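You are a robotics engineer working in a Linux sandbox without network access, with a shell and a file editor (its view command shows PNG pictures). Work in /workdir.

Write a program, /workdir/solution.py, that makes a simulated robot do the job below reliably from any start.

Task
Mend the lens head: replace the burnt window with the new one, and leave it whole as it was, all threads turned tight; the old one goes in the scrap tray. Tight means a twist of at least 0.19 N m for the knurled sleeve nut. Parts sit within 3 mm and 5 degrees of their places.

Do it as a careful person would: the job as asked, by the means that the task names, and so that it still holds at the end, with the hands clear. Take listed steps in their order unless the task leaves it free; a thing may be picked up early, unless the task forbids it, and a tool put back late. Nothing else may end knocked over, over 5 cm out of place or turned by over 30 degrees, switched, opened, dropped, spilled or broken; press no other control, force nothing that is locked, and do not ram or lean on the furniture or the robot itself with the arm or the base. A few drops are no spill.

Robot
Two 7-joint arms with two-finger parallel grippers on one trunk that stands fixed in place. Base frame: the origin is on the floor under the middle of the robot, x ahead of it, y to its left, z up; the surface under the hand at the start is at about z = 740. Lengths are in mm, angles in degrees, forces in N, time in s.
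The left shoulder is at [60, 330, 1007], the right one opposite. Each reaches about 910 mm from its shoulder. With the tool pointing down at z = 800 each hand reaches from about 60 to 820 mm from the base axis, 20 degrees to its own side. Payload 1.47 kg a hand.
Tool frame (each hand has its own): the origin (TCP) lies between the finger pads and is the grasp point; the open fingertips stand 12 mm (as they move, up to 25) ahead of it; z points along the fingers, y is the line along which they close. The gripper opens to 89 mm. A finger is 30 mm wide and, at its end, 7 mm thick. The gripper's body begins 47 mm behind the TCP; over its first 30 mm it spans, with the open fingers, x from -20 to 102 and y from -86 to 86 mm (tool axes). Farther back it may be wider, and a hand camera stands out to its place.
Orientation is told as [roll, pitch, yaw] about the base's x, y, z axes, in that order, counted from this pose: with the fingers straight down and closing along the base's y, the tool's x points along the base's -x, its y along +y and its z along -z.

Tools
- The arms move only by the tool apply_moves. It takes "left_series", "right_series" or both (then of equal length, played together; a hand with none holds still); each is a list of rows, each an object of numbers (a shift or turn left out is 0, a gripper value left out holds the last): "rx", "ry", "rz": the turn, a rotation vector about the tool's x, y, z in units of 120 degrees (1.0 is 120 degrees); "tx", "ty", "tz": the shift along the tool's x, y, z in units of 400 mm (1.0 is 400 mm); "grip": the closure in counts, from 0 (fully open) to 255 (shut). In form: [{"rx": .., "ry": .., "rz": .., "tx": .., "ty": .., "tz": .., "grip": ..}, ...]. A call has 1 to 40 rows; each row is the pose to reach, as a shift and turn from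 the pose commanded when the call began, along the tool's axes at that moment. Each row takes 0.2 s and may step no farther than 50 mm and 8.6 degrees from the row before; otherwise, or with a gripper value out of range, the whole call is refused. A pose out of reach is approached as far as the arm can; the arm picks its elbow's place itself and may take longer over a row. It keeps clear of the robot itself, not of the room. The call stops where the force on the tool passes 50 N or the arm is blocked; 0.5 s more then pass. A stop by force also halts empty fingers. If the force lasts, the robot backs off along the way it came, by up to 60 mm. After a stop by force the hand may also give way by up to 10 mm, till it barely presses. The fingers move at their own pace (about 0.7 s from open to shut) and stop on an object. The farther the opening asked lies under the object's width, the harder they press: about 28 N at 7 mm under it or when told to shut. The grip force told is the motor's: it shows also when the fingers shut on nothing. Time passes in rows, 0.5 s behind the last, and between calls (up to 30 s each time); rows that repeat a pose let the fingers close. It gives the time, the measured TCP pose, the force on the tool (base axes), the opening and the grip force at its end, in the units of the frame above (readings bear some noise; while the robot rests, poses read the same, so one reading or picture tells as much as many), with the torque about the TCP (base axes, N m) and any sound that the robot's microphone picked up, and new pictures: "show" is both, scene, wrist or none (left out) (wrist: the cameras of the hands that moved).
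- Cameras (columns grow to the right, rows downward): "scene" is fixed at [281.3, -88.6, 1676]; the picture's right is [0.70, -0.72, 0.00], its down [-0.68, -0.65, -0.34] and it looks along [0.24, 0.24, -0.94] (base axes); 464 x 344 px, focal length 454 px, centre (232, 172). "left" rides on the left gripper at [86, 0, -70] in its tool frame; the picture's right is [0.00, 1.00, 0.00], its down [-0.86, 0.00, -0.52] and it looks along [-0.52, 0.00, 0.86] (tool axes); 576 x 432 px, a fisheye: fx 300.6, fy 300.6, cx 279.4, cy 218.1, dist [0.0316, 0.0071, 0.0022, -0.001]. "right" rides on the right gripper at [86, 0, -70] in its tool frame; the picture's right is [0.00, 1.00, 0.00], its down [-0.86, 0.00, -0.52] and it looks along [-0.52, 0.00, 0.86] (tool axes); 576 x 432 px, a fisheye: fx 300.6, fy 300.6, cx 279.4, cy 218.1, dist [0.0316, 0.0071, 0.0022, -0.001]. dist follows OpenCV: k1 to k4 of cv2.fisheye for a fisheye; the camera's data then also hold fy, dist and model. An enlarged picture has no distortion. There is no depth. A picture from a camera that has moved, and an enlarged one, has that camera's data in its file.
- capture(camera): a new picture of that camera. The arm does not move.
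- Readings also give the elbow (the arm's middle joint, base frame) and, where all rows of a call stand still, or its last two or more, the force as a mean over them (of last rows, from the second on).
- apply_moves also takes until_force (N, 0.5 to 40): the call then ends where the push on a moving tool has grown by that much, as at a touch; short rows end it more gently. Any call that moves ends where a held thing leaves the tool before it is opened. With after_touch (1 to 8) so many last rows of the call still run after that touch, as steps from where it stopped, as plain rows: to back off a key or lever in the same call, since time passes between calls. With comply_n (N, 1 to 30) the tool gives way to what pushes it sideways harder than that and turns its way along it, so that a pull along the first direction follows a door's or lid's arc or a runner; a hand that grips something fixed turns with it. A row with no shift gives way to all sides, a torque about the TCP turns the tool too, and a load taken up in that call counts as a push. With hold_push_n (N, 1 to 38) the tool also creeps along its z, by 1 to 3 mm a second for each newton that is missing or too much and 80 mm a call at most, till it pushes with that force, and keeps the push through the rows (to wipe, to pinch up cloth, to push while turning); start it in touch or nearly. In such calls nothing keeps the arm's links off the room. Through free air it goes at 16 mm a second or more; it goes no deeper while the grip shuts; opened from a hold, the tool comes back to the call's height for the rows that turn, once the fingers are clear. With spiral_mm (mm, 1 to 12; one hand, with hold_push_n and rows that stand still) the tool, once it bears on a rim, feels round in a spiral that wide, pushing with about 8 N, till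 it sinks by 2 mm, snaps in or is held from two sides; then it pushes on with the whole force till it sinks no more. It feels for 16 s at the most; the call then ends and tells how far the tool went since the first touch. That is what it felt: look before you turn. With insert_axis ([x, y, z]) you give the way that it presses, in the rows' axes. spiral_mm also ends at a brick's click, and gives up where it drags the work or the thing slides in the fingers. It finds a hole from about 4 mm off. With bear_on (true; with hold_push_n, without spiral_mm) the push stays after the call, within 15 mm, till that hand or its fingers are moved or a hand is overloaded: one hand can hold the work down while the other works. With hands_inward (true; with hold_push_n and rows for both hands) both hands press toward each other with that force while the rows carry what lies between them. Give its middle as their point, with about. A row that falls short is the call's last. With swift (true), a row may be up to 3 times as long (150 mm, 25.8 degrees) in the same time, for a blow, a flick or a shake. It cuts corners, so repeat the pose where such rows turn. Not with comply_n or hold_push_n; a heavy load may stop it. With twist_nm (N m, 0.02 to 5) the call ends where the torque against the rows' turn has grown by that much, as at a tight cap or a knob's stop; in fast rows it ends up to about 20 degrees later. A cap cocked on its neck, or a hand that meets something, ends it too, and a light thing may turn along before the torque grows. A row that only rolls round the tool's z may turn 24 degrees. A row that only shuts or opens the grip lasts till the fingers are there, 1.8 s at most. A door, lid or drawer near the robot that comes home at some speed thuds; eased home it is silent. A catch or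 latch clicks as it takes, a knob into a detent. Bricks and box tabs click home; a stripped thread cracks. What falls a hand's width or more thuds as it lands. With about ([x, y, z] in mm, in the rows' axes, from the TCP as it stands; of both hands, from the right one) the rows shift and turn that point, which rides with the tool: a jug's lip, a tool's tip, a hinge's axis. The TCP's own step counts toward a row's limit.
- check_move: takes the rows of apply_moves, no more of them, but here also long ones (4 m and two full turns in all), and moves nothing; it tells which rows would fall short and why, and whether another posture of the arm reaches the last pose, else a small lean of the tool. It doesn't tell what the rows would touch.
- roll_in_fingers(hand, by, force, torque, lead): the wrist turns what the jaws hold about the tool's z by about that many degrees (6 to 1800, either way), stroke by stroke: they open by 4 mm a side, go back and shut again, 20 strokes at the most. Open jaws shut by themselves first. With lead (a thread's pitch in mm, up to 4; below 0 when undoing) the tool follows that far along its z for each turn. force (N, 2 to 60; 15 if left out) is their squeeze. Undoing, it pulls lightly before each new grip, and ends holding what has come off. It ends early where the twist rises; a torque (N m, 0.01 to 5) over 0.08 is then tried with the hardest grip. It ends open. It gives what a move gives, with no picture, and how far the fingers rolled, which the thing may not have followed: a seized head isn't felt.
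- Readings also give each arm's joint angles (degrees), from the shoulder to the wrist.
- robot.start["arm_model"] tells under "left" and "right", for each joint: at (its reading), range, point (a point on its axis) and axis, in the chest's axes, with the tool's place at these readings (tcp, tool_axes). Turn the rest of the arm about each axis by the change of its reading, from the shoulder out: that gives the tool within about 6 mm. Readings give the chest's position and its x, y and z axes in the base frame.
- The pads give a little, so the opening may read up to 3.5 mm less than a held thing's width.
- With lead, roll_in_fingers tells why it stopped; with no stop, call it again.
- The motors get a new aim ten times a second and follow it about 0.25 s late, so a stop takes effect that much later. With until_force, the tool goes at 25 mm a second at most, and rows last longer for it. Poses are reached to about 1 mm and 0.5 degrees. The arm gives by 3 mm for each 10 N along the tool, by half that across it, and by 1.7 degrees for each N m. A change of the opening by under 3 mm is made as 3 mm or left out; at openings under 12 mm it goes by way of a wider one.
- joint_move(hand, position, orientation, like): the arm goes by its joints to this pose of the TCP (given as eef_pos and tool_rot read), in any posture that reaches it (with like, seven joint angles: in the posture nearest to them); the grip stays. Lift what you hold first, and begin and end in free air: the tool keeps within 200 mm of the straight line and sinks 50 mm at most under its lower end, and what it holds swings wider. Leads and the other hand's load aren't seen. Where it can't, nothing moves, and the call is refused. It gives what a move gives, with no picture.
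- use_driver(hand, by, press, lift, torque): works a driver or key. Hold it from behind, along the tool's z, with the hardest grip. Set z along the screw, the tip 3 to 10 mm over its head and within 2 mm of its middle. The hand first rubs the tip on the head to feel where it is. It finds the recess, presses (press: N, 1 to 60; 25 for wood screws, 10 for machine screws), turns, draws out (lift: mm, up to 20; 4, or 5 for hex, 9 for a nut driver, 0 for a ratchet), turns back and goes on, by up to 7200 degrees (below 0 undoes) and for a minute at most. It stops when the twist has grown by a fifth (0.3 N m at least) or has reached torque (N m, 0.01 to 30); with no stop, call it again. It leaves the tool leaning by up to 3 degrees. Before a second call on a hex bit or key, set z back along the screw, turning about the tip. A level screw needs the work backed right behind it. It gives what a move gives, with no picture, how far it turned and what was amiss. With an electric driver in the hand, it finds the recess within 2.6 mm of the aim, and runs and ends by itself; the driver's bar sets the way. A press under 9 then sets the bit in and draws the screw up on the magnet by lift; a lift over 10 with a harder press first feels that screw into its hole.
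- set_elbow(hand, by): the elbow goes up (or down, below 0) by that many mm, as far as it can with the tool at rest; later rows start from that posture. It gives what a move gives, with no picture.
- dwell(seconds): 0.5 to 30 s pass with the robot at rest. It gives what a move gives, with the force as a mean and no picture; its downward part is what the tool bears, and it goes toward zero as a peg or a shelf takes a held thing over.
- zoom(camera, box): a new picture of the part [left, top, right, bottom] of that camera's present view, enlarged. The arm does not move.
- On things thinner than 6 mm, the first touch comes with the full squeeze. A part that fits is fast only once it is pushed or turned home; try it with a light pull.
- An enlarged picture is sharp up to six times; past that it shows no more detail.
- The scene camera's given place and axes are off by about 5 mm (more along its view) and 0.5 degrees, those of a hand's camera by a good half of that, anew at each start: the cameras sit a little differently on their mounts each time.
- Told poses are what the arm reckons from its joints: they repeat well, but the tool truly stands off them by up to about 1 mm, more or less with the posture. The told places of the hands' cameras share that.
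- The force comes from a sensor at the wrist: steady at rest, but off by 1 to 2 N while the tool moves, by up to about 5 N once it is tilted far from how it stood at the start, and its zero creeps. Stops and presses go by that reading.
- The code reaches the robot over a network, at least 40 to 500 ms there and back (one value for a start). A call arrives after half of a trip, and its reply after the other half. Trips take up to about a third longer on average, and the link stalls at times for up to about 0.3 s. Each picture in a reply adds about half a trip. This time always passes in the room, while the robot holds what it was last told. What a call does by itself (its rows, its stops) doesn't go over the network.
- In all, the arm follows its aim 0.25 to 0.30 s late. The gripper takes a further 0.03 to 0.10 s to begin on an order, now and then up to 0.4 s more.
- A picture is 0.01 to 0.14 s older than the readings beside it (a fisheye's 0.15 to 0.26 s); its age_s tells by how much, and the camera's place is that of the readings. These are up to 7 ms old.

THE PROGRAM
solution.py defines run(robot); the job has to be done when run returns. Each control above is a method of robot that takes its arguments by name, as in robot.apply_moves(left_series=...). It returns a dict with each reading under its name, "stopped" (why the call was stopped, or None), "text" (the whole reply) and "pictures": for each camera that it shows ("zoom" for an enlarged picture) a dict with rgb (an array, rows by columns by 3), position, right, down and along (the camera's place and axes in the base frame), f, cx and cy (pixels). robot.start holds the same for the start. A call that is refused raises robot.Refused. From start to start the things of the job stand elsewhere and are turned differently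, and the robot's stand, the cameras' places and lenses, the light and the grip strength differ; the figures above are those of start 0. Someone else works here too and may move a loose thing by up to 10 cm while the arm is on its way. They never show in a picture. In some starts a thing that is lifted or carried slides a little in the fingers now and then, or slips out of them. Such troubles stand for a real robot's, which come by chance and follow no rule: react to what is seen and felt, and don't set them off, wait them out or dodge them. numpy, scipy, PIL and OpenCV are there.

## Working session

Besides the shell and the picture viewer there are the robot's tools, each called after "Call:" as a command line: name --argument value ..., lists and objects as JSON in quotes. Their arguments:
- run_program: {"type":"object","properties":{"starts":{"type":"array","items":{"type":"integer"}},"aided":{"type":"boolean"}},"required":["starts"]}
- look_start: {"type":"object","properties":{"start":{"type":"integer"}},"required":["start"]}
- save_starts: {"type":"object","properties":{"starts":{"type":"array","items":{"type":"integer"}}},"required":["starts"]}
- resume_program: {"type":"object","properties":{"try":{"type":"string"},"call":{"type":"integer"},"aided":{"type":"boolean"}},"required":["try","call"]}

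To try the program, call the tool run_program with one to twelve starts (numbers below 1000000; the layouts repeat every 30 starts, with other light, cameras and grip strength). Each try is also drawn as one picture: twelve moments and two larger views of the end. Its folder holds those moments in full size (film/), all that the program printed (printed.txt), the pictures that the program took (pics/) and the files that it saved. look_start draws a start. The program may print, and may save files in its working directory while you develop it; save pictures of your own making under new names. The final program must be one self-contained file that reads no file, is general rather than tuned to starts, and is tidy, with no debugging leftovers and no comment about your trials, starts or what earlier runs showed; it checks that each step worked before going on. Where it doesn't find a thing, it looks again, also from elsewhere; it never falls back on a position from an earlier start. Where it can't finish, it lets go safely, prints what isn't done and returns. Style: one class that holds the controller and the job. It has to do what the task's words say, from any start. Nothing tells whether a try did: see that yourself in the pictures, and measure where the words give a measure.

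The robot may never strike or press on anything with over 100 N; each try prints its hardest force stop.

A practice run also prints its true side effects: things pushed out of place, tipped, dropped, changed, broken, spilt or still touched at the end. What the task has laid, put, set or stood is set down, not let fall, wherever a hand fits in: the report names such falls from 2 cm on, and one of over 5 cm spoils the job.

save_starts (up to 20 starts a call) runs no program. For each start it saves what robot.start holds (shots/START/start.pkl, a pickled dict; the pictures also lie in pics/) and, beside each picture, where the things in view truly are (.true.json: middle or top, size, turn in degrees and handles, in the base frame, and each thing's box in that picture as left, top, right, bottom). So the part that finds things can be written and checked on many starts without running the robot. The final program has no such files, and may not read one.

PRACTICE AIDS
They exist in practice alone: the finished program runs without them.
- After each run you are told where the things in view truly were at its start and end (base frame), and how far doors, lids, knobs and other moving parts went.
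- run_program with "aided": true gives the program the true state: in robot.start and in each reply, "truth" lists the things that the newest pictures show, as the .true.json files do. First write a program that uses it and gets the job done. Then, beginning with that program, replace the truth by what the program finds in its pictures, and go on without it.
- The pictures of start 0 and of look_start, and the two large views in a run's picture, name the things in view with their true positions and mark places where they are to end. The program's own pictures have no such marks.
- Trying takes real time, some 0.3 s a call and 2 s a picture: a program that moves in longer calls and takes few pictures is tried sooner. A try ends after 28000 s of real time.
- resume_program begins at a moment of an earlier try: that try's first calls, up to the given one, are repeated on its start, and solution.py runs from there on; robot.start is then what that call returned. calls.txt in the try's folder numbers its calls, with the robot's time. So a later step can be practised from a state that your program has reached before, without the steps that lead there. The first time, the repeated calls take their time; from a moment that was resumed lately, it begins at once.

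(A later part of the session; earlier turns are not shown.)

```bash
cd /workdir; sed -n 480,930p dev/mender.py
```

```text
        self.teal |= self.largest_patch(tinted(colours, 'teal') & shown)
        self.wood |= cv2.morphologyEx((tinted(colours, 'wood') & shown).astype(np.uint8), cv2.MORPH_OPEN, np.ones((5, 5)))
        if not self.teal.any():
            return False
        corners = cv2.boxPoints(cv2.minAreaRect(cv2.findNonZero(self.teal))).round().astype(np.int32)
        board = cv2.fillConvexPoly(np.zeros_like(self.teal), corners, 1)
        self.inland = self.depth_in(board) - self.depth_in(1 - board)
        self.board = cells[::2, ::2][board[::2, ::2] > 0]
        covered = self.depth_in(1 - (board | self.wood))
        self.cluttered = self.depth_in(covered < 36) < 36
        slope = cells + UP * (2 * covered[..., None] - BOARD_THICKNESS)
        self.backdrop = slope[(covered > 36) & (covered < 135) & (cells[..., 0] > self.board[:, 0].mean())][::5]
        return True

    def map_plate(self, view):
        """Notes how the plate under the head is turned."""
        shifts = lattice((6, 6, 0), (1, 1, 1))
        self.plate = max(range(0, 180, 2), key=lambda yaw: self.agreement(
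            view, *self.rectangle(self.head + UP * PLATE[2], PLATE, yaw), shifts, 1.0).max())

    def map_tray(self, view, cover=()):
        """Notes the middle of the tray's floor and the way of its long side, if the view shows the tray."""
        height = self.board_height + TRAY[2]
        cells, colours, shown = self.floor_plan(view, height)
        patch = self.largest_patch(tinted(colours, 'yellow') & shown)
        if not 600 < patch.sum() < 2400:
            return False
        middle, _, yaw = cv2.minAreaRect(cells[patch][:, :2].astype(np.float32))
        rim, shifts, fits = np.r_[middle, height], lattice((21, 21, 0), (1.5, 1.5, 1)), []
        for way in (yaw + lattice((6,), (3,)) + (0, 90)).ravel():
            points, tangents = self.rectangle(rim, TRAY, way)
            seen = self.in_sight(view, points, cover)
            scores = self.agreement(view, points[seen], tangents[seen], shifts, 1.0)
            fits.append((scores.max(), way, shifts[scores.argmax()]))
        score, way, shift = max(fits, key=lambda fit: fit[0])
        if score > 0.35:
            self.tray = Record(floor=rim + shift - UP * (TRAY[2] - TRAY_FLOOR), yaw=way)
        return score > 0.35

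    def sweep(self, view, parts):
        """The three places on the board at which these parts, standing upright, fit a view best."""
        places = self.cells(self.board_height)[self.inland > 0]
        tiles = np.round(places[:, 0] / 60) * 100 + np.round(places[:, 1] / 60)
        scores = np.zeros(len(places))
        for tile in np.unique(tiles):
            middle = places[tiles == tile].mean(0)
            contour = self.contour(view, self.body(parts, middle), thin=4)
            if len(contour[0]) > 50:
                scores[tiles == tile] = self.agreement(view, *contour, places[tiles == tile] - middle, 1.2)
        return self.peaks(places, scores, 3, 0.1)

    @staticmethod
    def peaks(places, merit, count, least):
        """The places of highest merit that lie well apart."""
        best, merit = [], merit.copy()
        while len(best) < count and merit.max() > least:
            best.append(places[merit.argmax()])
            merit[apart(places, best[-1]) < 35] = 0
        return best

    def likely_places(self, view, part):
        """Places on the board's plane, best first, behind which a small thing of this part's colour shows."""
        cells, colours, shown = self.floor_plan(view, self.board_height)
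        shown[shown] = self.in_sight(view, cells[shown], self.known_bodies())
        shown = cv2.erode(shown.astype(np.uint8), np.ones((3, 3))) > 0

        def spread(values, mm):
            return cv2.GaussianBlur(values.astype(np.float32), (0, 0), mm / 3)

        grain = sample(view.grain[0], self.project(view, cells)) * shown[..., None]
        roundness = spread(np.linalg.norm(grain, axis=2), 12) - np.linalg.norm(spread(grain, 12), axis=2)
        merit = spread(tinted(colours, TELLTALE[part]) & shown, 10) * roundness * ~self.cluttered
        on_plate = self.ground(self.along_sight(view, cells, self.board_height + PLATE[2]), 8) > self.board_height
        merit[on_plate | (self.inland < -10)] *= 0.3
        return self.peaks(cells.reshape(-1, 3), merit.ravel(), 6, 0.003)

    def ground(self, points, margin=0.0):
        """The height of the plate, the board or the table under each point, with the first two grown by a margin."""
        index = np.clip((points - self.cells(0)[0, 0])[..., :2] / 3 + 0.5, 0, np.subtract(self.inland.shape, 1)).astype(int)
        on_board = self.inland[index[..., 0], index[..., 1]] > -margin
        on_plate = np.all(abs((points - self.head) @ turn(UP, self.plate))[..., :2] < np.divide(PLATE[:2], 2) + margin, axis=-1)
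        return self.board_height + np.where(on_plate, PLATE[2], np.where(on_board, 0, -BOARD_THICKNESS))

    def on_ground(self, body):
        """Whether a body neither hangs in the air nor sinks into the ground."""
        points = self.hull(body)
        return (points[:, 2] - self.ground(points, 8)).min() < 9 and (points[:, 2] - self.ground(points, -8)).min() > -8

    def in_tray(self, body):
        if self.tray is None:
            return False
        offset = (self.centre(body) - self.tray.floor) @ turn(UP, self.tray.yaw)
        return bool(np.all(abs(offset[:2]) < np.array(TRAY[:2]) / 2 - 12)) and self.hull(body)[:, 2].min() < self.tray.floor[2] + 8

    # ------------------------------------------------------------------ motion

    def call(self, control, **arguments):
        reply = getattr(self.robot, control)(**arguments)
        self.readings.update(reply)
        return reply

    def pose(self, hand):
        rotation = Rotation.from_euler('xyz', self.readings[hand + '_tool_rot'], degrees=True).as_matrix() @ DOWNWARD
        return np.array(self.readings[hand + '_eef_pos'], float), rotation

    def gap(self, hand):
        return self.readings[hand + '_finger_gap']

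    def wound(self, hand):
        """The last joint's angle, counted in the sense of a turn about the tool's z."""
        return -SIDE[hand] * self.readings[hand + '_joint angles'][6]

    def play(self, hand, rows, **stop):
        """Runs rows; tells whether the stop that was asked for ended them. Any other stop is a trouble."""
        stopped = self.call('apply_moves', **{hand + '_series': rows}, **stop)['stopped']
        if stopped and not (stop and ('as much as was asked' in stopped or 'torque grew' in stopped)):
            raise RuntimeError(f'the {hand} hand was stopped: {stopped}')
        return bool(stopped)

    def rows(self, hand, poses):
        position, rotation = self.pose(hand)
        rows, spin = [], np.zeros(3)
        for place, turned in poses:
            vector = Rotation.from_matrix(rotation.T @ turned).as_rotvec(degrees=True)
            spin = min(vector, vector - 360 * unit(vector), key=lambda choice: np.linalg.norm(choice - spin))
            values = (*(place - position) @ rotation / 400, *spin / 120)
            rows.append({key: float(value) for key, value in zip(('tx', 'ty', 'tz', 'rx', 'ry', 'rz'), values)})
        return rows

    def move(self, hand, position, rotation=None, pace=None, **stop):
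        """Goes straight to a pose at pace mm a row, more gently with a load."""
        start, held = self.pose(hand)
        swing = Rotation.from_matrix(held.T @ (held if rotation is None else rotation)).as_rotvec(degrees=True)
        pace = pace or (22 if self.load else 42)
        count = int(np.clip(np.ceil(max(np.linalg.norm(position - start) / pace, np.linalg.norm(swing) / 8)), 1, 39))
        rows = self.rows(hand, [(start + (position - start) * k / count, held @ turn(swing, k / count))
                                for k in range(1, count + 1)])
        return self.play(hand, rows + rows[-1:], **stop)

    def settle(self, hand, position, rotation):
        """Corrects the pose in small moves till it is met closely."""
        for _ in range(3):
            miss = position - self.pose(hand)[0]
            if np.hypot(*miss[:2]) < 0.8 and abs(miss[2]) < 1.2:
                return
            self.move(hand, position, rotation, pace=10)
        if np.linalg.norm(position - self.pose(hand)[0]) > 2.5:
            raise RuntimeError(f'the {hand} hand does not reach its pose')

    def roll(self, hand, degrees, advance=0.0, pace=23.5, **stop):
        """Turns the tool about its z, advancing along it."""
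        count = int(np.clip(np.ceil(abs(degrees) / pace), 1, 39))
        rows = [{'rz': float(degrees * k / count / 120), 'tz': float(advance * k / count / 400)} for k in range(1, count + 1)]
        return self.play(hand, rows + rows[-1:], **stop)

    def open_to(self, hand, gap):
        if abs(self.gap(hand) - gap) > 2:
            self.play(hand, [{'grip': counts(gap)}])

    def shut_on(self, hand, width):
        self.play(hand, [{'grip': 255}])
        if not width - 4.5 < self.gap(hand) < width + 3:
            raise RuntimeError(f'the fingers shut to {self.gap(hand)} mm, not on a part of {width:.0f} mm')

    def easy_yaw(self, hand):
        """The yaw in which a hand works by preference; it changes with each trouble, to give a fresh view."""
        return EASY_YAW[hand] + SIDE[hand] * (0, 30, 15, 45)[len(self.troubles) % 4]

    def home(self, hand):
        return attitude(self.easy_yaw(hand))

    def roll_for(self, hand, position, rotation):
        """The turn of the plumb tool that leads to a pose within the last joint's range, and that joint's angle there."""
        here, held = self.pose(hand)
        bearing, wound = heading(here - SHOULDER[hand]), self.wound(hand)
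        if held[2, 2] > -0.98:
            wound += wrap(bearing - yaw_of(held) + 180 - wound)
        swung = wound + wrap(heading(position - SHOULDER[hand]) - bearing)
        shortest = wrap(yaw_of(held) - yaw_of(rotation))
        if abs(shortest) < 20:
            return shortest, swung + shortest
        return wrap(swung + shortest) - swung, wrap(swung + shortest)

    def known_bodies(self):
        bodies = list(self.loose.values())
        return bodies if self.head is None else [self.body(self.stack, self.head), *bodies]

    def obstacles(self, but=()):
        """Points on everything known that stands on the table, but for these parts."""
        clouds = [self.board]
        for body in self.known_bodies():
            points, _, _, index = self.skin(body)
            clouds.append(points[np.isin(index, [k for k, part in enumerate(body.parts) if part not in but])][::3])
        if self.plate is not None:
            cells = np.pad(lattice((PLATE[0] / 2, PLATE[1] / 2), (5, 5)), ((0, 0), (0, 1)))
            clouds.append(self.head + UP * PLATE[2] + cells @ turn(UP, self.plate).T)
        if self.tray is not None:
            for inset in (0, 10):
                size = np.subtract(TRAY[:2], inset)
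                clouds.append(self.rectangle(self.tray.floor + UP * (TRAY[2] - TRAY_FLOOR), size, self.tray.yaw)[0])
        return np.vstack(clouds)

    def clearance(self, obstacles, position, rotation, gap, tip):
        """The least distance of the gripper and the wrist from the obstacles that rise above the fingertips; below 0 inside."""
        lowest = position[2] + tip * rotation[2, 2] - 15 * abs(rotation[2, 0])
        local = (obstacles[obstacles[:, 2] > lowest - 0.5] - position) @ rotation
        boxes = self.finger_boxes(gap, tip) + [((-20, -86, -77), (102, 86, -47)), ((-45, -86, -150), (115, 86, -77)),
                                               ((-55, -55, -330), (55, 55, -150))]
        outside = np.array([np.maximum(low - local, local - high) for low, high in np.array(boxes)])
        return (np.linalg.norm(np.maximum(outside, 0), axis=2) + np.minimum(outside.max(2), 0)).min(initial=99)

    def route(self, hand, position, rotation):
        """The legs to a pose, each as (position, rotation, roll): up, round, across above everything, and down."""
        here, held = self.pose(hand)
        if apart(position, here) < 12 and Rotation.from_matrix(held.T @ rotation).magnitude() < 0.25:
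            return [(position, rotation, 0)]
        hanging = 30.0
        if self.load:
            hanging = max(hanging, *(-(self.hull(self.load) @ turned[2]).min() for turned in (held, rotation)))
        tallest = self.board_height + 170 if self.head is None else self.obstacles()[:, 2].max()
        height = tallest + hanging + 17
        above = np.r_[here[:2], max(here[2], height)]
        legs = [(above, held, 0)] if here[2] < height - 3 else []
        roll = self.roll_for(hand, position, rotation)[0]
        if abs(roll) > 45:
            if held[2, 2] > -0.99:
                held = attitude(yaw_of(held))
                legs.append((above, held, 0))
            legs.append((above, held @ turn(UP, roll), roll))
        if position[2] < height - 3:
            legs.append((np.r_[position[:2], height], rotation, 0))
        return legs + [(position, rotation, 0)]

    def reaches(self, hand, position, rotation):
        self.use(hand)
        poses = []
        for place, turned, roll in self.route(hand, position, rotation):
            poses += [(place, turned @ turn(UP, -roll * k / 4)) for k in ((3, 2, 1, 0) if roll else (0,))]
        return 'fall short' not in self.robot.check_move(**{hand + '_series': self.rows(hand, poses)})['text']

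    def travel(self, hand, position, rotation):
        """Goes to a pose over the top of everything; an arm that falls short tries again with its elbow up."""
        self.use(hand)
        for _ in range(2):
            for place, turned, roll in self.route(hand, position, rotation):
                if roll:
                    self.roll(hand, roll)
                else:
                    self.move(hand, place, turned)
                if apart(place, position) < 1 and np.linalg.norm(place - self.pose(hand)[0]) > 8:
                    self.call('set_elbow', hand=hand, by=150)
                    break
            else:
                return
        raise RuntimeError(f'the {hand} hand does not reach its pose')

    def retire(self, hand):
        """Takes a hand up and out to its own side."""
        rest = np.array([330, 380 * SIDE[hand], self.board_height + 310])
        self.hand = hand
        self.travel(hand, rest, attitude(50 * SIDE[hand]))
        self.hand = None

    def use(self, hand):
        """Leaves the room over the board to one hand."""
        if self.hand not in (None, hand):
            self.retire(self.hand)
        self.hand = hand

    def hands_for(self, point):
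        """The hands that reach a point: the right one first, unless it has to stretch."""
        stretch = {hand: apart(point, SHOULDER[hand]) for hand in SIDE}
        hands = sorted(SIDE, key=lambda hand: (stretch[hand] > 660, hand != 'right'))
        return [hand for hand in hands if stretch[hand] < 730]

    # ------------------------------------------------------------------ finding things

    def find_head(self):
        """Looks over the table, from one place after another, till the head is seen."""
        self.head = self.plate = None
        for x, y in (440, -40), (440, -230), (420, 130), (560, -60), (320, -40):
            self.travel('right', np.array([x, y, self.board_height + 290]), attitude(-15))
            wide = self.look('right')
            if not self.map_board(wide):
                continue
            for parts in dict.fromkeys([self.stack, *map(self.chain, ('neck', 'new', 'nozzle', 'nut'))]):
                for place in self.sweep(wide, parts):
                    seen = self.watch('right', self.body(parts, place), 15)
                    if seen and abs(seen.foot[2] - self.board_height) < 25:
                        self.head = seen.foot
                        return
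        raise RuntimeError('the lens head is not to be seen')

    def circle_head(self, hand):
        """Views the head all round the tool's z; corrects its place and the camera's, and tells by how much the views disagreed."""
        self.travel(hand, self.head + UP * 185, self.home(hand))
        sightings, design = [], []
        for k in range(3):
            if k:
                self.roll(hand, -105 * SIDE[hand])
            seen = self.watch(hand, self.body(self.stack, self.head), 18, lean=0.3)
            if not seen:
                raise RuntimeError('the lens head is not where it was')
            sightings.append(seen.foot)
            design.append(np.hstack([np.eye(2), -self.pose(hand)[1][:2, :2]]))
        sightings, design = np.array(sightings), np.vstack(design)
        solution = np.linalg.lstsq(design, sightings[:, :2].ravel(), rcond=None)[0]
        self.mount[hand][:2] = np.clip(self.mount[hand][:2] + solution[2:], -12, 12)
        self.head = np.r_[solution[:2], sightings[:, 2].mean()]
        return abs(design @ solution - sightings[:, :2].ravel()).max()

    def calibrate(self, hand):
        """Finds how the hand's camera really sits on its mount."""
        if all(self.circle_head(hand) > allowed for allowed in (0.8, 1.2, 1.6)):
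            raise RuntimeError('the lens head does not stand still')
        if not self.calibrated:
            self.board_height = self.feel_height(hand)
        self.mount[hand][2] += self.head[2] - self.board_height
        self.head[2] = self.board_height
        self.calibrated.add(hand)

    def feel_height(self, hand):
        """The height of the head's foot, from a light touch on the top of the nut."""
        nut_top = self.hull(self.seated(('nut',)))[:, 2].max()
        self.settle(hand, np.r_[self.head[:2], nut_top + 65], self.pose(hand)[1])
        self.open_to(hand, 38)
        tip = fingertip(self.gap(hand))
        self.move(hand, np.r_[self.head[:2], nut_top + tip + 14], pace=8, until_force=4)
        touched = self.move(hand, np.r_[self.head[:2], nut_top + tip - 14], pace=2, until_force=3)
        felt = self.pose(hand)[0][2] - tip
        self.move(hand, np.r_[self.head[:2], nut_top + 65])
        if not touched or abs(felt - nut_top) > 12:
            raise RuntimeError('the top of the nut was not felt')
        return self.head[2] + felt - nut_top

    def inspect(self, hand):
        """Looks at the head from above: where it stands, and which part is uppermost and how that sits."""
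        for again in False, True:
            self.travel(hand, self.head + UP * 195, self.home(hand))
            view = self.look(hand, self.head + UP * 90, 72)
            base = self.recognise(view, [self.body(('body',), self.head)], 14, 8, cover=[self.body(self.chain('nut'), self.head)])
            if base:
                self.head = self.along_sight(view, base.foot, self.board_height)
            if base or again:
                break
            self.find_head()
            self.head[2] = self.board_height
        self.loose.pop(self.askew, None)
        self.askew, self.top = None, self.uppermost(view)
        part, = self.top.parts
        offset = self.top.foot - self.seated((part,)).foot
        play = THREAD_LENGTH if part == 'nut' else 0
        sits = np.hypot(*offset[:2]) < 7 and offset[2] < play + 2.5 and angle_between(self.top.axis, UP) < 4
        self.stack = self.chain(part)
        self.forget(self.stack)
        if not sits and part != 'neck':
            self.stack, self.askew = self.stack[:-1], (part,)
            self.loose[self.askew] = self.top

    def uppermost(self, view):
        """The part that lies on top of the head, on its seat or not."""
        for part in self.chain('nut')[:0:-1]:
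            if self.place_of(part):
                continue
            seat, cover = self.seated((part,)), self.enclosed(part)
            top = self.better(self.recognise(view, [seat], 3, 0, 0.3, cover), self.recognise(view, [seat], 10, 12, 9, cover), 0.04)
            if part != 'neck' and not self.clear(top):
                support = seat.foot + UP * (25 if part == 'nut' else 2)
                place = support + UP * self.model(seat.parts).height * 0.6
                top = self.better(top, self.identify(view, part, place, support[2], []), 0.08)
            if top and self.centre(top)[2] > self.centre(seat)[2] - 3:
                return top
        raise RuntimeError('what sits on the head is not to be made out')

    def enclosed(self, part):
        """What a part on the head has inside it."""
        return [self.body(self.chain('nozzle'), self.head)] if part == 'nut' else []

    def survey(self, wanted):
        """Looks over the board, from more and more places, till the tray and the wanted parts are clearly seen."""
        earlier = {parts[-1]: body for parts, body in self.loose.items() if parts[-1] in wanted}
        self.forget(wanted)
        self.tray = None
        stands = [(-10, 0, 0), (30, -170, -25), (30, 170, 25), (-110, -60, 0), (-20, 0, 180), (-60, -300, -40), (-60, 300, 55)]
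        for number, (x, y, yaw) in enumerate(stands):
            hand = 'left' if y > 100 else 'right'
            position, rotation = self.head + (x, y, 270), attitude(yaw + (self.easy_yaw(hand) - EASY_YAW[hand]) / 2)
            if number and not self.reaches(hand, position, rotation):
                continue
            self.travel(hand, position, rotation)
            wide = self.look(hand)
            self.map_board(wide)
            if number == 0:
                self.map_plate(wide)
            if self.tray is None:
                self.map_tray(wide)
            for part in sorted(wanted, key=lambda part: part not in earlier):
                if not self.clear(self.place_of(part)):
                    self.spot(hand, wide, part, earlier.get(part) if number == 0 else None)
            if self.tray and all(self.clear(self.place_of(part)) for part in wanted):
                return

    def spot(self, hand, wide, part, earlier):
        """Searches one view for a part, first where it was last known to be, and notes the best find so far."""
        best = self.place_of(part)
        self.forget((part,))
        others, places = self.known_bodies(), self.likely_places(wide, part)
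        for place in [self.centre(earlier), *places] if earlier else places:
            place = self.along_sight(wide, place, self.board_height + 20)
            view = self.look(hand, place, 62)
            body = self.identify(view, part, place, self.ground(place), others)
            if body and part in PAIR:
                body = self.paired(view, body, others)
            if not (body and self.on_ground(body) and self.hands_for(body.foot)):
                continue
            rivals = [other for other in others if not set(other.parts) & set(body.parts)]
            if all(np.linalg.norm(self.centre(body) - self.centre(other)) > 8 for other in rivals):
                if self.clear(body) or self.ground(body.foot, 20) >= self.board_height:
                    best = self.better(best, body)
                if self.clear(best):
                    break
        if best:
            self.forget(best.parts)
            self.loose[best.parts] = best

    def paired(self, view, body, others):
        """The ring or the nozzle together with the other one, if the view shows them joined; else the part alone."""
        foot = body.foot - body.axis * (RISE['ring'] if body.parts == ('nozzle',) else 0)
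        cover = [other for other in others if other.parts[0] not in PAIR]
        pair = self.recognise(view, [self.body(PAIR, foot, body.axis)], 2, 3, 3, cover, max(body.match - 0.15, GOOD_MATCH))
        return pair if pair and self.on_ground(pair) else body

    def forget(self, parts):
        self.loose = {key: body for key, body in self.loose.items() if not set(key) & set(parts)}

    def place_of(self, part):
        """The loose body that a part belongs to, if it is known."""
        return next((body for parts, body in self.loose.items() if part in parts), None)

    def take_stock(self):
        """Finds out anew where everything is."""
        if self.head is None or not self.calibrated:
            self.find_head()
            self.calibrate('right')
        self.inspect('right')
        absent = [part for part in ('nut', 'nozzle', 'ring', 'new', 'burnt') if part not in self.stack + (self.askew or ())]
        self.survey([part for part in absent if not (part == 'burnt' and self.scrapped)])

    # ------------------------------------------------------------------ handling

    def held(self, hand, rotation=None):
```

```bash
cd /workdir; sed -n 930,1370p dev/mender.py
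```

```text
    def held(self, hand, rotation=None):
        """The load in the base frame, or as it would hang about the TCP in another rotation."""
        position, rotation = self.pose(hand) if rotation is None else (np.zeros(3), rotation)
        return self.body(self.load.parts, position + rotation @ self.load.foot, rotation @ self.load.axis)

    def note_load(self, hand, body):
        position, rotation = self.pose(hand)
        self.load = self.body(body.parts, (body.foot - position) @ rotation, body.axis @ rotation)

    def check_load(self, hand):
        """Sees how the load sits in the fingers now."""
        body = self.watch(hand, self.held(hand), 6, lean=9)
        if not body:
            raise RuntimeError(f'the {NAME[self.load.parts[0]]} is not in the fingers as it was')
        self.note_load(hand, body)

    def grip_place(self, body, grasp):
        """Where the TCP goes to take a body, so that the fingers stay off the ground at the pick and at the set-down."""
        middle = self.centre(body) if grasp.endwise else body.foot + body.axis * WAIST[body.parts[0]]
        around, tip = (self.hull(body) - middle) @ grasp.rotation, fingertip(grasp.width)
        spots = np.insert(lattice((15, 15), (0.5, 0.5)) + (0, tip - 15), 1, 0, axis=1)
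        merit = np.minimum(np.minimum(15 - abs(spots[:, 0]), tip - spots[:, 2]), grasp.depth)
        merit += 0.01 * (spots[:, 2] - abs(spots[:, 0]))
        for down in -grasp.rotation[2], -attitude(0, grasp.final_pitch)[2]:
            merit[15 * abs(down[0]) + tip * down[2] - spots @ down > (around @ down).max() - 2.8] -= 100
        return middle - grasp.rotation @ spots[merit.argmax()]

    def approaches(self, hand, body):
        """The ways to take a body, each with the pitch in which to set it down again and the tilt that is then left."""
        tilt = angle_between(body.axis, UP)
        if min(tilt, 180 - tilt) < 8:
            yaws = [(self.easy_yaw(hand) + step, False) for step in range(0, 360, 10)]
        else:
            yaws = [(heading(body.axis) + step + skew, step % 180 > 0)
                    for step in (0, 180, 90, 270)[:4 if abs(tilt - 90) < 8 else 2] for skew in (0, -4, 4)]
        for yaw, endwise in yaws:
            yield yaw, endwise, 0, 0, tilt
            for pitch in () if tilt < 20 or endwise else (0, -25, 65):
                axis = body.axis @ attitude(yaw, pitch)
                left, final_pitch = min((angle_between(attitude(0, final) @ axis, UP), final) for final in range(-25, 66, 5))
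                if final_pitch != pitch and (left < 55 or abs(left - 90) < 10 and tilt > 150):
                    yield yaw, endwise, pitch, final_pitch, left

    def plan_grasp(self, hand, body):
        """The clearest way within reach to take a body and bring it nearest to upright."""
        model, obstacles, grasps = self.model(body.parts), self.obstacles(body.parts), []
        for yaw, endwise, pitch, final_pitch, tilt in self.approaches(hand, body):
            for depth in (12, 4):
                grasp = Record(rotation=attitude(yaw, pitch), final_pitch=final_pitch, endwise=endwise, depth=depth,
                               width=model.height if endwise else 2 * model.radius)
                position = self.grip_place(body, grasp)
                strain = max(abs(self.roll_for(hand, position, grasp.rotation)[1]) - 150, 0)
                cost = 0.6 * tilt + 0.25 * abs(pitch) + 3 * (12 - depth) + 0.05 * abs(wrap(yaw - self.easy_yaw(hand))) + 0.5 * strain
                cost += 2 * max(12 - self.clearance(self.backdrop, position, grasp.rotation, grasp.width + 16, 25), 0)
                for slack in (16, 8):
                    room = self.clearance(obstacles, position, grasp.rotation, grasp.width + slack, fingertip(grasp.width))
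                    if room > 1.5:
                        grasps.append(Record(**vars(grasp), opening=grasp.width + slack, cost=cost + 60 / min(room, 15) + 16 - slack))
        beyond = []
        for grasp in sorted(grasps, key=lambda grasp: grasp.cost):
            if not any(np.allclose(grasp.rotation, rotation, atol=0.15) for rotation in beyond):
                if self.reaches(hand, self.grip_place(body, grasp), grasp.rotation):
                    return grasp
                beyond.append(grasp.rotation)
        return None

    def behold(self, hand, body, cover=()):
        """A body as it lies now, even if it is loose and has tipped over."""
        seen = self.watch(hand, body, 12, 5, cover)
        if not seen and body.parts in self.loose and len(body.parts) == 1:
            place, support = self.centre(body), self.hull(body)[:, 2].min()
            others = [other for other in self.known_bodies() if other.parts != body.parts]
            seen = self.identify(self.look(hand, place, 62), body.parts[0], place, support, others)
        if not seen:
            raise RuntimeError(f'the {NAME[body.parts[0]]} is not where it was')
        points = self.hull(seen)
        seen.foot[2] += np.clip((self.ground(points, -8) - points[:, 2]).max(), 0, 4)
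        return seen

    def line_up(self, hand, body):
        """Brings the open fingers over a body till it is seen there at rest; gives the grasp and the body as it lies."""
        for _ in range(4):
            grasp = self.plan_grasp(hand, body)
            if not grasp:
                raise RuntimeError(f'the {hand} hand finds no way to take the {NAME[body.parts[0]]}')
            planned, cover = body, self.enclosed(body.parts[-1]) if body.parts[-1] in self.stack else []
            for looks in range(4):
                hover = self.grip_place(body, grasp) + UP * (np.ptp(self.hull(body)[:, 2]) + (20 if cover else 10))
                if not looks or np.linalg.norm(hover - self.pose(hand)[0]) > 2.5:
                    self.travel(hand, hover, grasp.rotation)
                self.open_to(hand, grasp.opening)
                before, body = body, self.behold(hand, body, cover)
                if apart(body.foot, planned.foot) > 7 or angle_between(body.axis, planned.axis) > 4:
                    break
                if looks and np.linalg.norm(body.foot - before.foot) < 1:
                    return grasp, body
        raise RuntimeError(f'the {NAME[body.parts[0]]} does not keep still')

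    def close_in(self, hand, body, grasp):
        """Lowers the open fingers round a body and shuts them on it."""
        position, rotation = self.grip_place(body, grasp), self.pose(hand)[1]
        if self.move(hand, position, pace=5, until_force=5):
            raise RuntimeError(f'the fingers met something on the way to the {NAME[body.parts[0]]}')
        self.settle(hand, position, rotation)
        self.shut_on(hand, grasp.width)

    def draw_off(self, hand, body, rise=8):
        """Lifts a gripped body without ever pulling hard; tells whether it came."""
        position = self.pose(hand)[0]
        goal = position + UP * rise
        self.note_load(hand, body)
        while self.move(hand, goal, pace=3, until_force=8):
            if self.pose(hand)[0][2] < position[2] + 1.5:
                self.load = None
                return False
            position = self.pose(hand)[0]
            goal[:2] = position[:2]
        self.loose.pop(body.parts, None)
        if body.parts == self.askew:
            self.askew = None
        self.stack = tuple(part for part in self.stack if part not in body.parts)
        return True

    def pick(self, hand, body):
        if hand not in self.calibrated:
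            self.calibrate(hand)
        grasp, body = self.line_up(hand, body)
        self.close_in(hand, body, grasp)
        if not self.draw_off(hand, body):
            raise RuntimeError(f'the {NAME[body.parts[0]]} is stuck')
        return grasp

    def squared(self, rotation):
        """The rotation near this one that holds a nearly upright load quite upright."""
        axis = rotation @ self.load.axis
        tilt = angle_between(axis, UP)
        return turn(unit(np.cross(axis, UP)), tilt) @ rotation if 0.8 < tilt < 35 and rotation[2, 2] < -0.95 else rotation

    def resting(self, hand, place, rotation):
        """Where the TCP is when the load, in this rotation, rests on a place."""
        hanging = self.held(hand, rotation)
        return place - np.r_[self.centre(hanging)[:2], self.hull(hanging)[:, 2].min()]

    def free_place(self, hand, pitch):
        """A bare place near the head, and a rotation in which the hand has room there, also to tip up a lying load later."""
        obstacles = np.vstack([self.obstacles(), self.backdrop])
        standing = obstacles[obstacles[:, 2] > self.board_height + 12][::2]
        places = self.cells(self.board_height)[::3, ::3][self.inland[::3, ::3] > 38]
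        room = np.array([apart(standing, place).min() for place in places])
        cost = apart(places, self.head) + 0.3 * (places - self.head)[:, 0] + 3 * np.maximum(65 - room, 0)
        cost += 0.5 * np.maximum(apart(places, SHOULDER['right']) - 480, 0) + 1000 * (room < 42)
        for body in self.loose.values():
            cost += 2 * np.maximum(150 - apart(places, self.centre(body)), 0) * (body.axis[2] < 0.98)
        for _ in range(12):
            place = places[cost.argmin()]
            if cost.min() > 1000:
                break
            cost[apart(places, place) < 35] = np.inf
            for step in 0, 30, 60, -30, 90, -60, 120, 150, 180, 210:
                rotation = attitude((self.easy_yaw(hand) if pitch <= 0 else 100 * SIDE[hand]) + step * SIDE[hand], pitch)
                poses, axis, gap = [(self.resting(hand, place, rotation), rotation)], rotation @ self.load.axis, self.gap(hand)
                if abs(axis[2]) < 0.5:
                    poses.append((place + UP * 35, attitude(heading(-axis))))
                if all(self.clearance(obstacles, *pose, gap + 16, fingertip(gap)) > 14 for pose in poses) and self.reaches(hand, *poses[0]):
                    return place, rotation
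        raise RuntimeError('there is no free place on the board')

    def set_down(self, hand, place, rotation, doubt=5):
        """Lowers the load on a place till it touches, lets go and rises."""
        rotation = self.squared(rotation)
        position = self.resting(hand, place, rotation)
        self.travel(hand, position + UP * (doubt + 28), rotation)
        if self.move(hand, position + UP * doubt, pace=5, until_force=5):
            self.move(hand, position + UP * (doubt + 45))
            raise RuntimeError('something is in the way where the part was to go')
        if not self.move(hand, position - UP * (doubt + 3), pace=2, until_force=3.5):
            raise RuntimeError('the part touched nothing where it was to go')
        body = self.held(hand)
        self.let_go(hand)
        self.loose[body.parts] = body

    def let_go(self, hand):
        """Opens the fingers and draws them up clear of what they held."""
        rise = np.ptp(self.hull(self.held(hand))[:, 2]) + 14 if self.load else 60
        self.open_to(hand, min(self.gap(hand) + 15, 88))
        self.load = None
        self.move(hand, self.pose(hand)[0] + UP * rise, pace=15)

    def park(self, hand, pitch=0):
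        """Sets the load down on a free place and sees how it came to rest."""
        parts = self.load.parts
        place, rotation = self.free_place(hand, pitch)
        self.travel(hand, self.resting(hand, place, rotation) + UP * 34, rotation)
        self.check_load(hand)
        self.set_down(hand, place, rotation)
        self.loose[parts] = self.behold(hand, self.loose[parts])

    def taker(self, body):
        """The hand that can take a body, if there is one."""
        return next((hand for hand in self.hands_for(body.foot) if self.plan_grasp(hand, body)), None)

    def make_room(self, body):
        """Puts by the parts that lie on a body or keep the fingers from it; gives the hand that can then take it."""
        centre = self.centre(body)
        for other in sorted(self.loose.values(), key=lambda other: apart(self.centre(other), centre)):
            distance = apart(self.centre(other), centre)
            if other.parts == body.parts or self.in_tray(other) or distance > 140:
                continue
            if distance < 35 and self.centre(other)[2] > centre[2] or not self.taker(body):
                hand = self.taker(other)
                if hand:
                    self.park(hand, self.pick(hand, other).final_pitch)
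        hand = self.taker(body)
        if not hand:
            raise RuntimeError(f'no hand finds a way to take the {NAME[body.parts[0]]}')
        return hand

    def put_by(self, body):
        """Moves a body to a free place on the board, tipping it toward upright on the way."""
        hand = self.make_room(body)
        self.park(hand, self.pick(hand, body).final_pitch)

    # ------------------------------------------------------------------ the job

    def unscrew(self):
        """Turns the nut off its thread and puts it by. A nut that binds at the thread's start is first turned on a little."""
        hand = 'right'
        grasp, nut = self.line_up(hand, self.top)
        seat, tip = self.seated(('nut',)).foot[2], self.hull(self.seated(('nozzle',)))[:, 2].max()
        self.tight = False
        self.roll(hand, STROKE / 2 - self.wound(hand))
        self.close_in(hand, nut, grasp)
        undone = nut.foot[2] - seat
        for _ in range(14):
            if self.screw(hand, -STROKE, twist_nm=0.15 if undone > THREAD_LENGTH / 2 else 1):
                self.regrip(hand, 0, grasp)
                self.screw(hand, 90, twist_nm=0.15)
            else:
                undone = min(undone + STROKE / 360 * THREAD_PITCH, THREAD_LENGTH)
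                nut.foot = np.r_[self.pose(hand)[0][:2], seat + undone]
                if undone > THREAD_LENGTH - 0.6 and self.draw_off(hand, nut, tip + 12 - nut.foot[2]):
                    return self.park(hand)
            self.regrip(hand, STROKE / 2, grasp)
        raise RuntimeError('the sleeve nut does not come off')

    def screw(self, hand, degrees, press=0.0, **options):
        """Turns the gripped nut, following its thread; tells whether the twist ended the turn."""
        return self.roll(hand, degrees, degrees / 360 * THREAD_PITCH + press, **options)

    def regrip(self, hand, wound, grasp):
        """Takes the nut anew with the wrist turned back. The grip has drawn the hand toward the nut's axis, so it stays there."""
        position = self.pose(hand)[0]
        self.open_to(hand, grasp.width + 11)
        self.roll(hand, wound - self.wound(hand))
        self.settle(hand, position, attitude(yaw_of(self.pose(hand)[1])))
        self.shut_on(hand, grasp.width)

    def screw_tight(self):
        """Turns the nut down its thread till the twist shows that it is tight."""
        hand = 'right'
        grasp, nut = self.line_up(hand, self.top)
        remaining = (nut.foot[2] - self.seated(('nut',)).foot[2]) * 360 / THREAD_PITCH
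        self.roll(hand, -STROKE / 2 - self.wound(hand))
        zero = self.twist(hand)
        self.close_in(hand, nut, grasp)
        for stroke in range(9):
            if stroke:
                self.regrip(hand, -STROKE / 2, grasp)
            remaining -= STROKE
            if self.screw(hand, STROKE, 0 if stroke else 0.8, pace=23.5 if remaining > 180 else 8, twist_nm=0.15):
                break
        for _ in range(40):
            if self.twist(hand) - zero > TIGHT:
                self.tight = True
                break
            if self.wound(hand) > STROKE / 2 + 10:
                self.regrip(hand, STROKE / 4, grasp)
            self.roll(hand, 2)
        self.let_go(hand)
        self.inspect(hand)
        standing = self.top.foot[2] - self.seated(('nut',)).foot[2]
        if not self.tight or self.stack[-1] != 'nut' or standing > 1.5:
            self.tight = False
            if standing > 1.5:
                self.unscrew()
            raise RuntimeError('the sleeve nut did not run down tight')

    def twist(self, hand):
        """The torque that resists a tightening turn."""
        return -float(np.dot(self.readings[hand + '_ft_torque'], self.pose(hand)[1][:, 2]))

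    def scrap(self):
        """Carries the burnt window to the tray and sets it down there."""
        if self.tray is None:
            raise RuntimeError('the scrap tray is not to be seen')
        body = self.place_of('burnt') or self.seated(('burnt',))
        hand = min(SIDE, key=lambda hand: apart(self.tray.floor, SHOULDER[hand]))
        if body.parts in self.loose:
            self.make_room(body)
            if body.axis[2] < 0.98 or hand not in self.hands_for(body.foot) or not self.plan_grasp(hand, body):
                return self.put_by(body)
        self.pick(hand, body)
        for _ in range(4):
            expected = self.tray.floor
            self.travel(hand, self.resting(hand, expected + UP * 75, self.home(hand)), self.home(hand))
            if not self.map_tray(self.look(hand), [self.held(hand)]):
                raise RuntimeError('the scrap tray is not where it was')
            if apart(self.tray.floor, expected) < 4:
                break
        self.check_load(hand)
        self.set_down(hand, self.tray.floor, self.home(hand))
        self.move(hand, self.pose(hand)[0] + UP * 50)
        body = self.watch(hand, self.loose[('burnt',)], lean=5)
        if not (body and self.map_tray(self.look(hand)) and self.in_tray(body)):
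            raise RuntimeError('the burnt window is not seen in the tray')
        self.loose[body.parts], self.scrapped = body, True

    def fit_on(self, part):
        """Fetches a part and lowers it onto its seat on the head."""
        body = self.place_of(part)
        if not body:
            raise RuntimeError(f'the {NAME[part]} is not to be found')
        if body.axis[2] < 0.98:
            return self.put_by(body)
        hand = self.make_room(body)
        if part == 'new':
            self.window = part
        self.pick(hand, body)
        for _ in range(3):
            if self.lower_onto_head(hand):
                break
        else:
            raise RuntimeError(f'the {NAME[part]} does not go onto its seat')
        self.let_go(hand)
        self.stack = self.chain(body.parts[-1])
        self.inspect(hand)
        if self.stack[-1] != body.parts[-1]:
            raise RuntimeError(f'the {NAME[part]} does not sit in its place')

    def lower_onto_head(self, hand):
        """Lines the load up over the head by sight and lowers it by touch; tells whether it reached its seat."""
        stack, rotation = self.body(self.stack, self.head), self.home(hand)
        above = self.hull(stack)[:, 2].max() + 12
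        for looks in range(4):
            rotation = self.squared(rotation)
            self.travel(hand, np.r_[self.head[:2], above] - rotation @ self.load.foot, rotation)
            self.check_load(hand)
            stack = self.watch(hand, stack, 12, 0.3, [self.held(hand)])
            if not stack:
                raise RuntimeError('the lens head is not where it was')
            self.head[:2] = stack.foot[:2]
            if apart(self.held(hand).foot, stack.foot) < 2 and angle_between(self.held(hand).axis, UP) < 1.5:
                break
        seat = self.seated(self.load.parts).foot + UP * (THREAD_LENGTH if self.load.parts == ('nut',) else 0)
        position = seat - self.pose(hand)[1] @ self.load.foot
        hover = position + UP * (above - 8 - seat[2])
        self.settle(hand, hover, rotation)
        self.move(hand, position - UP * 4, pace=2.5, until_force=4)
        if self.pose(hand)[0][2] - position[2] < 2.5:
            return True
        self.move(hand, hover, pace=5)
        return False

    def next_step(self):
        """Does the one thing that the state of the work calls for; tells whether any was left."""
        top, burnt = self.stack[-1], self.place_of('burnt')
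        self.scrapped = self.scrapped or bool(burnt and self.in_tray(burnt))
        if self.askew:
            self.put_by(self.loose[self.askew])
            self.inspect('right')
        elif 'burnt' in self.stack and top == 'nut':
            self.unscrew()
        elif 'burnt' in self.stack and top != 'burnt':
            self.put_by(self.seated(self.stack[3:]))
        elif top == 'burnt' or burnt and not self.scrapped:
            self.scrap()
        elif top != 'nut':
            self.fit_on({'neck': 'new', 'new': 'ring', 'ring': 'nozzle', 'nozzle': 'nut'}[top])
        elif not self.tight:
            self.screw_tight()
        else:
            return False
        return True

    def empty_hand(self):
        """Sets down whatever the working hand still holds, and opens it."""
        hand = self.hand
        if hand is None:
            return
        self.call('dwell', seconds=1)
        if self.load and self.gap(hand) > 8:
            self.set_down(hand, *self.free_place(hand, 0), doubt=22)
        else:
            self.load = None
            if self.readings[hand + '_finger_force'] > 5:
                self.open_to(hand, min(self.gap(hand) + 15, 88))
            position = self.pose(hand)[0]
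            self.move(hand, np.r_[position[:2], max(position[2], self.board_height + 200)], pace=20)
            self.open_to(hand, 70)

    def run(self):
        sure = False
        for _ in range(60):
            try:
                if not sure:
                    self.empty_hand()
                    if not self.calibrated:
                        self.retire('left')
                    self.take_stock()
                    sure = True
                if not self.next_step():
                    break
            except (RuntimeError, self.robot.Refused) as trouble:
                print('Taking stock again:', trouble)
                sure = False
                self.troubles.append(str(trouble))
                if len(self.troubles) > 20 or self.troubles[-4:].count(str(trouble)) == 4:
                    break
        self.finish()

    def finish(self):
        """Clears the hands and tells what, if anything, is not done."""
        for step in self.empty_hand, lambda: self.retire(self.hand or 'right'):
            try:
                step()
            except (RuntimeError, self.robot.Refused) as trouble:
                print('While clearing the hands:', trouble)
        undone = [text for text, done in (('the burnt window is not in the scrap tray', self.scrapped),
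                                          ('the new window is not in the head', 'new' in self.stack),
                                          ('the head is not whole', self.stack[-1] == 'nut'),
                                          ('the sleeve nut is not tightened on the new window', self.tight)) if not done]
        print('Not done: ' + '; '.join(undone) if undone else 'The lens head is mended.')


def run(robot):
    Mender(robot).run()
```

```bash
cd /workdir; cat dev/wrap.py; cat dev/build.sh; cat dev/lg.sh; cat dev/tight.sh; cat dev/scen2.py; cat dev/ed.py; cat dev/o2.py; cat dev/show.py
```

```text
# ======================= dev harness (not part of the final program) =======================
import pickle as _pk, time as _tm, traceback as _tb, builtins as _bi
from PIL import Image as _Im
np.set_printoptions(precision=1, suppress=True, linewidth=220)
_TN = {'burnt': 'burnt window', 'new': 'new window', 'ring': 'air ring', 'nozzle': 'copper nozzle', 'nut': 'knurled sleeve nut', 'body': 'lens head'}
_L = open('log.txt', 'w'); _S = Record(truth={}, prev={}, n=0, depth=0, m=None, calls=0)
def _log(*a): _bi.print('  ' * _S.depth + ' '.join(str(x) for x in a), file=_L); _L.flush()
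def print(*a): _log('PRINT', *a); _bi.print(' '.join(str(x) for x in a)[:110])
def _fmt(v):
    if isinstance(v, Record) and hasattr(v, 'parts'):
        s = '<%s %s tilt %.1f hd %.0f m %.2f' % ('+'.join(v.parts), v.foot, angle_between(v.axis, UP), heading(v.axis), v.match)
        t = _S.truth.get(_TN.get(v.parts[0]))
        if t and v.match and 'foot_top_z' in t:
            c = _S.m.centre(_S.m.body(v.parts[:1], v.foot, v.axis)); e = c - t['centre']
            e[2] = v.foot[2] - t['foot_top_z'][0] if (t.get('tilt') or 0) < 3 else e[2]
            s += ' err %s truetilt %s' % (e, t.get('tilt'))
        return s + '>'
    if isinstance(v, Record) and hasattr(v, 'picture'): return 'view%d' % getattr(v, 'n', -1)
    if isinstance(v, Record) and hasattr(v, 'final_pitch'): return 'grasp(yaw %.0f pitch %.0f->%.0f end %s depth %d open %.0f cost %.0f)' % (wrap(yaw_of(v.rotation)), np.degrees(np.arctan2(v.rotation[2, 0], -v.rotation[2, 2])), v.final_pitch, v.endwise, v.depth, v.opening, v.cost)
    if isinstance(v, np.ndarray) and v.shape == (3, 3): return 'R(yaw %.0f pitch %.1f)' % (wrap(yaw_of(v)), np.degrees(np.arctan2(v[2, 0], -v[2, 2])))
    if isinstance(v, (list, tuple)): return '(' + ', '.join(_fmt(x) for x in v[:5]) + (' ..' if len(v) > 5 else '') + ')'
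    if isinstance(v, float): return '%.1f' % v
    return str(v)
def _note_truth(r):
    ch = []
    for t in r.get('truth') or []:
        if 'centre' not in t or any(a in t['name'] for a in ('shirt',)): continue
        n = t['name']; _S.truth[n] = t; v = (np.array(t['centre']), t.get('tilt') or 0)
        if n in _S.prev and (abs(v[0] - _S.prev[n][0]).max() > 1.5 or abs(v[1] - _S.prev[n][1]) > 1.5):
            ch.append('%s %s t%s' % (n.split()[-1] if 'window' not in n else n.split()[0], v[0].astype(int), v[1])); _S.prev[n] = v
        _S.prev.setdefault(n, v)
    return '; '.join(ch)
class Dev(Mender):
    def call(self, control, **a):
        _S.calls += 1
        try: r = super().call(control, **a)
        except self.robot.Refused as e: _log('REFUSED', control, e); raise
        ch = _note_truth(r)
        if control == 'apply_moves':
            h = 'left' if 'left_series' in a else 'right'; s = self.readings; rows = a[h + '_series']
            ex = [l[:90] for l in r['text'].split('\n') if not l.startswith(('time_s', 'left_', 'right_', 'chest')) and 'joints allow' not in l]
            _log('#%d %.1f' % (_S.calls, s['time_s']), h[0], len(rows), 'g%s' % rows[0]['grip'] if 'grip' in rows[0] else '', s[h + '_eef_pos'], s[h + '_tool_rot'], 'F', s[h + '_ft_force'], 'Tz', s[h + '_ft_torque'][2], 'gap', s[h + '_finger_gap'], 'J7', s[h + '_joint angles'][6], 'el', int(s[h + '_elbow'][2]), ex or '', ch)
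        elif ch: _log('truth:', ch)
        return r
    def reaches(self, *a):
        _S.calls += 1; return super().reaches(*a)
    def view(self, picture, hand, *a):
        v = super().view(picture, hand, *a); _S.n += 1; v.n = _S.n
        if SAVE: _pk.dump((picture, {k: x for k, x in self.readings.items() if k.startswith(('left', 'right', 'time'))}, dict(_S.truth), hand, self.mount[hand].copy(), self.head, self.board_height, *a), open('v%03d.pkl' % _S.n, 'wb'))
        return v
    def recognise(self, view, guesses, reach, depth, lean=0.0, cover=(), least=GOOD_MATCH):
        body = self.best_fit(view, guesses, reach, depth, lean, cover); col = self.right_colours(view, body, cover)
        _log('recognise', _fmt(view), _fmt(body), 'colour', col, 'least %.2f' % least)
        return body if body.match > least and col else None
def _trace(name, brief=False):
    f = getattr(Dev, name)
    def g(self, *a, **k):
        if not brief: _log('>', name, _fmt(a))
        _S.depth += 1; t0 = _tm.process_time()
        try: r = f(self, *a, **k)
        finally: _S.depth -= 1
        if r is not None or brief: _log('<', name, _fmt(a) if brief else '', '=', _fmt(r), 'cpu %.1f' % (_tm.process_time() - t0))
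        if name == 'calibrate': _log('mount', self.mount, 'head', self.head, 'true', _S.truth.get('lens head', {}).get('centre'))
        if name in ('inspect', 'take_stock'): _log('stack', self.stack, 'askew', self.askew, 'head', self.head, 'loose', _fmt(list(self.loose.values())), 'plate', self.plate)
        if name == 'map_tray': _log('tray', self.tray, _S.truth.get('scrap tray', {}).get('centre'))
        if name == 'check_load': _log('load', self.load.foot, np.degrees(self.load.axis[:2]))
        return r
    setattr(Dev, name, g)
for _n in 'make_room find_head calibrate feel_height inspect survey spot take_stock behold check_load line_up close_in draw_off pick set_down let_go park put_by unscrew screw_tight scrap fit_on lower_onto_head empty_hand retire finish identify'.split(): _trace(_n)
for _n in 'circle_head uppermost sweep plan_grasp free_place likely_places map_tray reaches'.split(): _trace(_n, True)
SAVE = True
def hooks(m): pass
#SCENARIO
def run(robot):
    _note_truth(robot.start); m = _S.m = Dev(robot); hooks(m)
    try: m.run()
    except Exception: _log(_tb.format_exc()); _bi.print('CRASH', _tb.format_exc()[-400:])
    _log('END', m.readings['time_s'], 'cpu', _tm.process_time(), {k: (v['centre'], v.get('tilt'), v.get('yaw')) for k, v in _S.truth.items()})
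#!/bin/bash
# build.sh [scenario file]
cd /workdir/dev; python - "$@" <<'PY'
import sys,ast
w=open('wrap.py').read()
if len(sys.argv)>1: w=w.replace('#SCENARIO',open(sys.argv[1]).read())
s=open('mender.py').read()+w; ast.parse(s); open('../solution.py','w').write(s)
PY
#!/bin/bash
# lg.sh run from to [grep-pattern] [width]
sed -n "$2,$3p" /workdir/runs/$1/log.txt | grep -E "${4:-.}" | sed -E "s/\['stopped in (row [0-9]+).*: the (force|torque).*'\]/STOP \1/; s/ truetilt / tt/g; s/ colour / /; s/ least.*//; s/ cpu [0-9.]+//; s/ +/ /g" | cut -c1-${5:-200}
for d in "$@"; do echo "== $d"; awk '/^> screw_tight/{f=1} f&&/torque grew/{g=1} g&&/^ *#/{print} g&&/let_go/{exit}' $d/log.txt | sed -E 's/\[.stopped.*//' | awk '{for(i=1;i<=NF;i++){if($i=="Tz")t=$(i+1); if($i=="J7")j=$(i+1)}; printf "%s@%s ", t, j} END{print ""}'; done
import os, re
def hooks(m):
    n = int(re.search(r'start(\d+)', os.getcwd())[1]); rng = np.random.default_rng(n + SEED); left = [DROPS(n)]
    normal = m.play
    def play(hand, rows, **stop):
        moving = any('tz' in r for r in rows)
        if m.load and moving and left[0] and len(rows) > 2 and rng.random() < RATE * min(len(rows), 10):
            b = m.held(hand)
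            if m.hull(b)[:, 2].min() > m.board_height + 25:
                k = int(rng.integers(0, len(rows) - 1)); left[0] -= 1
                rows = [dict(r, grip=counts(m.gap(hand) + 8)) if i >= k else r for i, r in enumerate(rows[:k + 3])]
                _log('DROP', _fmt(b), k, len(rows)); m.call('apply_moves', **{hand + '_series': rows}); m.load = None
                m.call('dwell', seconds=1)
                raise RuntimeError('dropped on purpose %d' % left[0])
        return normal(hand, rows, **stop)
    m.play = play
SEED, RATE = 0, 0.022
DROPS = lambda n: 2 if n < 30 or n == 60 else 0
P='/workdir/dev/mender.py'
s=open(P).read()
def rep(a,b,n=1):
    global s
    assert s.count(a)==n,(s.count(a),a)
    s=s.replace(a,b)
def between(a,b,new):
    global s
    assert s.count(a)==1,(s.count(a),a)
    i=s.index(a); j=s.index(b,i)
    s=s[:i]+new+s[j:]
def save():
    import ast; ast.parse(s); open(P,'w').write(s)
"""offline helpers for dev/mender.py on saved views"""
import sys; sys.path.insert(0,'/workdir/dev')
import pickle, glob, time, numpy as np, cv2
from mender import *
np.set_printoptions(precision=1, suppress=True, linewidth=200)
TN={'burnt':'burnt window','new':'new window','ring':'air ring','nozzle':'copper nozzle','nut':'knurled sleeve nut','body':'lens head'}
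_start=pickle.load(open('/workdir/shots/1/start.pkl','rb'))
def fresh():
    return Mender(Record(start=_start))
def load(m,run,n):
    f=glob.glob('/workdir/runs/%s/v%03d.pkl'%(run,n))[0] if n is not None else run
    p,st,tr,hand,mount,head,bh,*a=pickle.load(open(f,'rb'))
    m.readings.update(st); m.mount[hand]=mount; m.head=head; m.board_height=bh
    return m.view(p,hand,*a),tr
def old(m,f):
    p,st,tr=pickle.load(open(f,'rb')); h='left' if '_left' in f else 'right'
    m.readings.update(st)
    return m.view(p,h),tr
def tfoot(tr,part):
    if part=='neck': return tfoot(tr,'body')+[0,0,57.5]
    t=tr[TN[part]]; return np.array(t['centre'][:2]+[t['foot_top_z'][0]],float)
def draw(m,v,bodies=(),cover=()):
    im=(255*(v.picture['rgb']/255.)**0.7).astype(np.uint8)
    for b in bodies:
        P,T=m.contour(v,b,cover)
        for u,w in m.project(v,P): cv2.circle(im,(int(u*16),int(w*16)),14,(0,255,0),-1,cv2.LINE_AA,4)
    return im
def mont(ims,cols,out,scale=1):
    h=max(i.shape[0] for i in ims); w=max(i.shape[1] for i in ims)
    ims=[np.pad(i,((0,h-i.shape[0]),(0,w-i.shape[1]),(0,0))) for i in ims]; ims+=[ims[0]*0]*(-len(ims)%cols)
    im=np.vstack([np.hstack(ims[i:i+cols]) for i in range(0,len(ims),cols)])[...,::-1]
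    cv2.imwrite(out,cv2.resize(im,None,fx=scale,fy=scale,interpolation=cv2.INTER_AREA))
from o2 import *
m=fresh(); ims=[]
for a in sys.argv[3:]:
    run,ns=a.split(':')
    for n in ns.split(','):
        v,tr=load(m,run,int(n)); im=draw(m,v); cv2.putText(im,run+':'+n,(5,15),0,0.5,(255,0,255),1); ims.append(im)
mont(ims,int(sys.argv[1]),'/workdir/pics/show.png',float(sys.argv[2]))
```

```bash
cd /workdir; dev/lg.sh 018_start45 0 120 '' 220 | head -150
```

```text
sed: -e expression #1, char 6: invalid usage of line address 0
```

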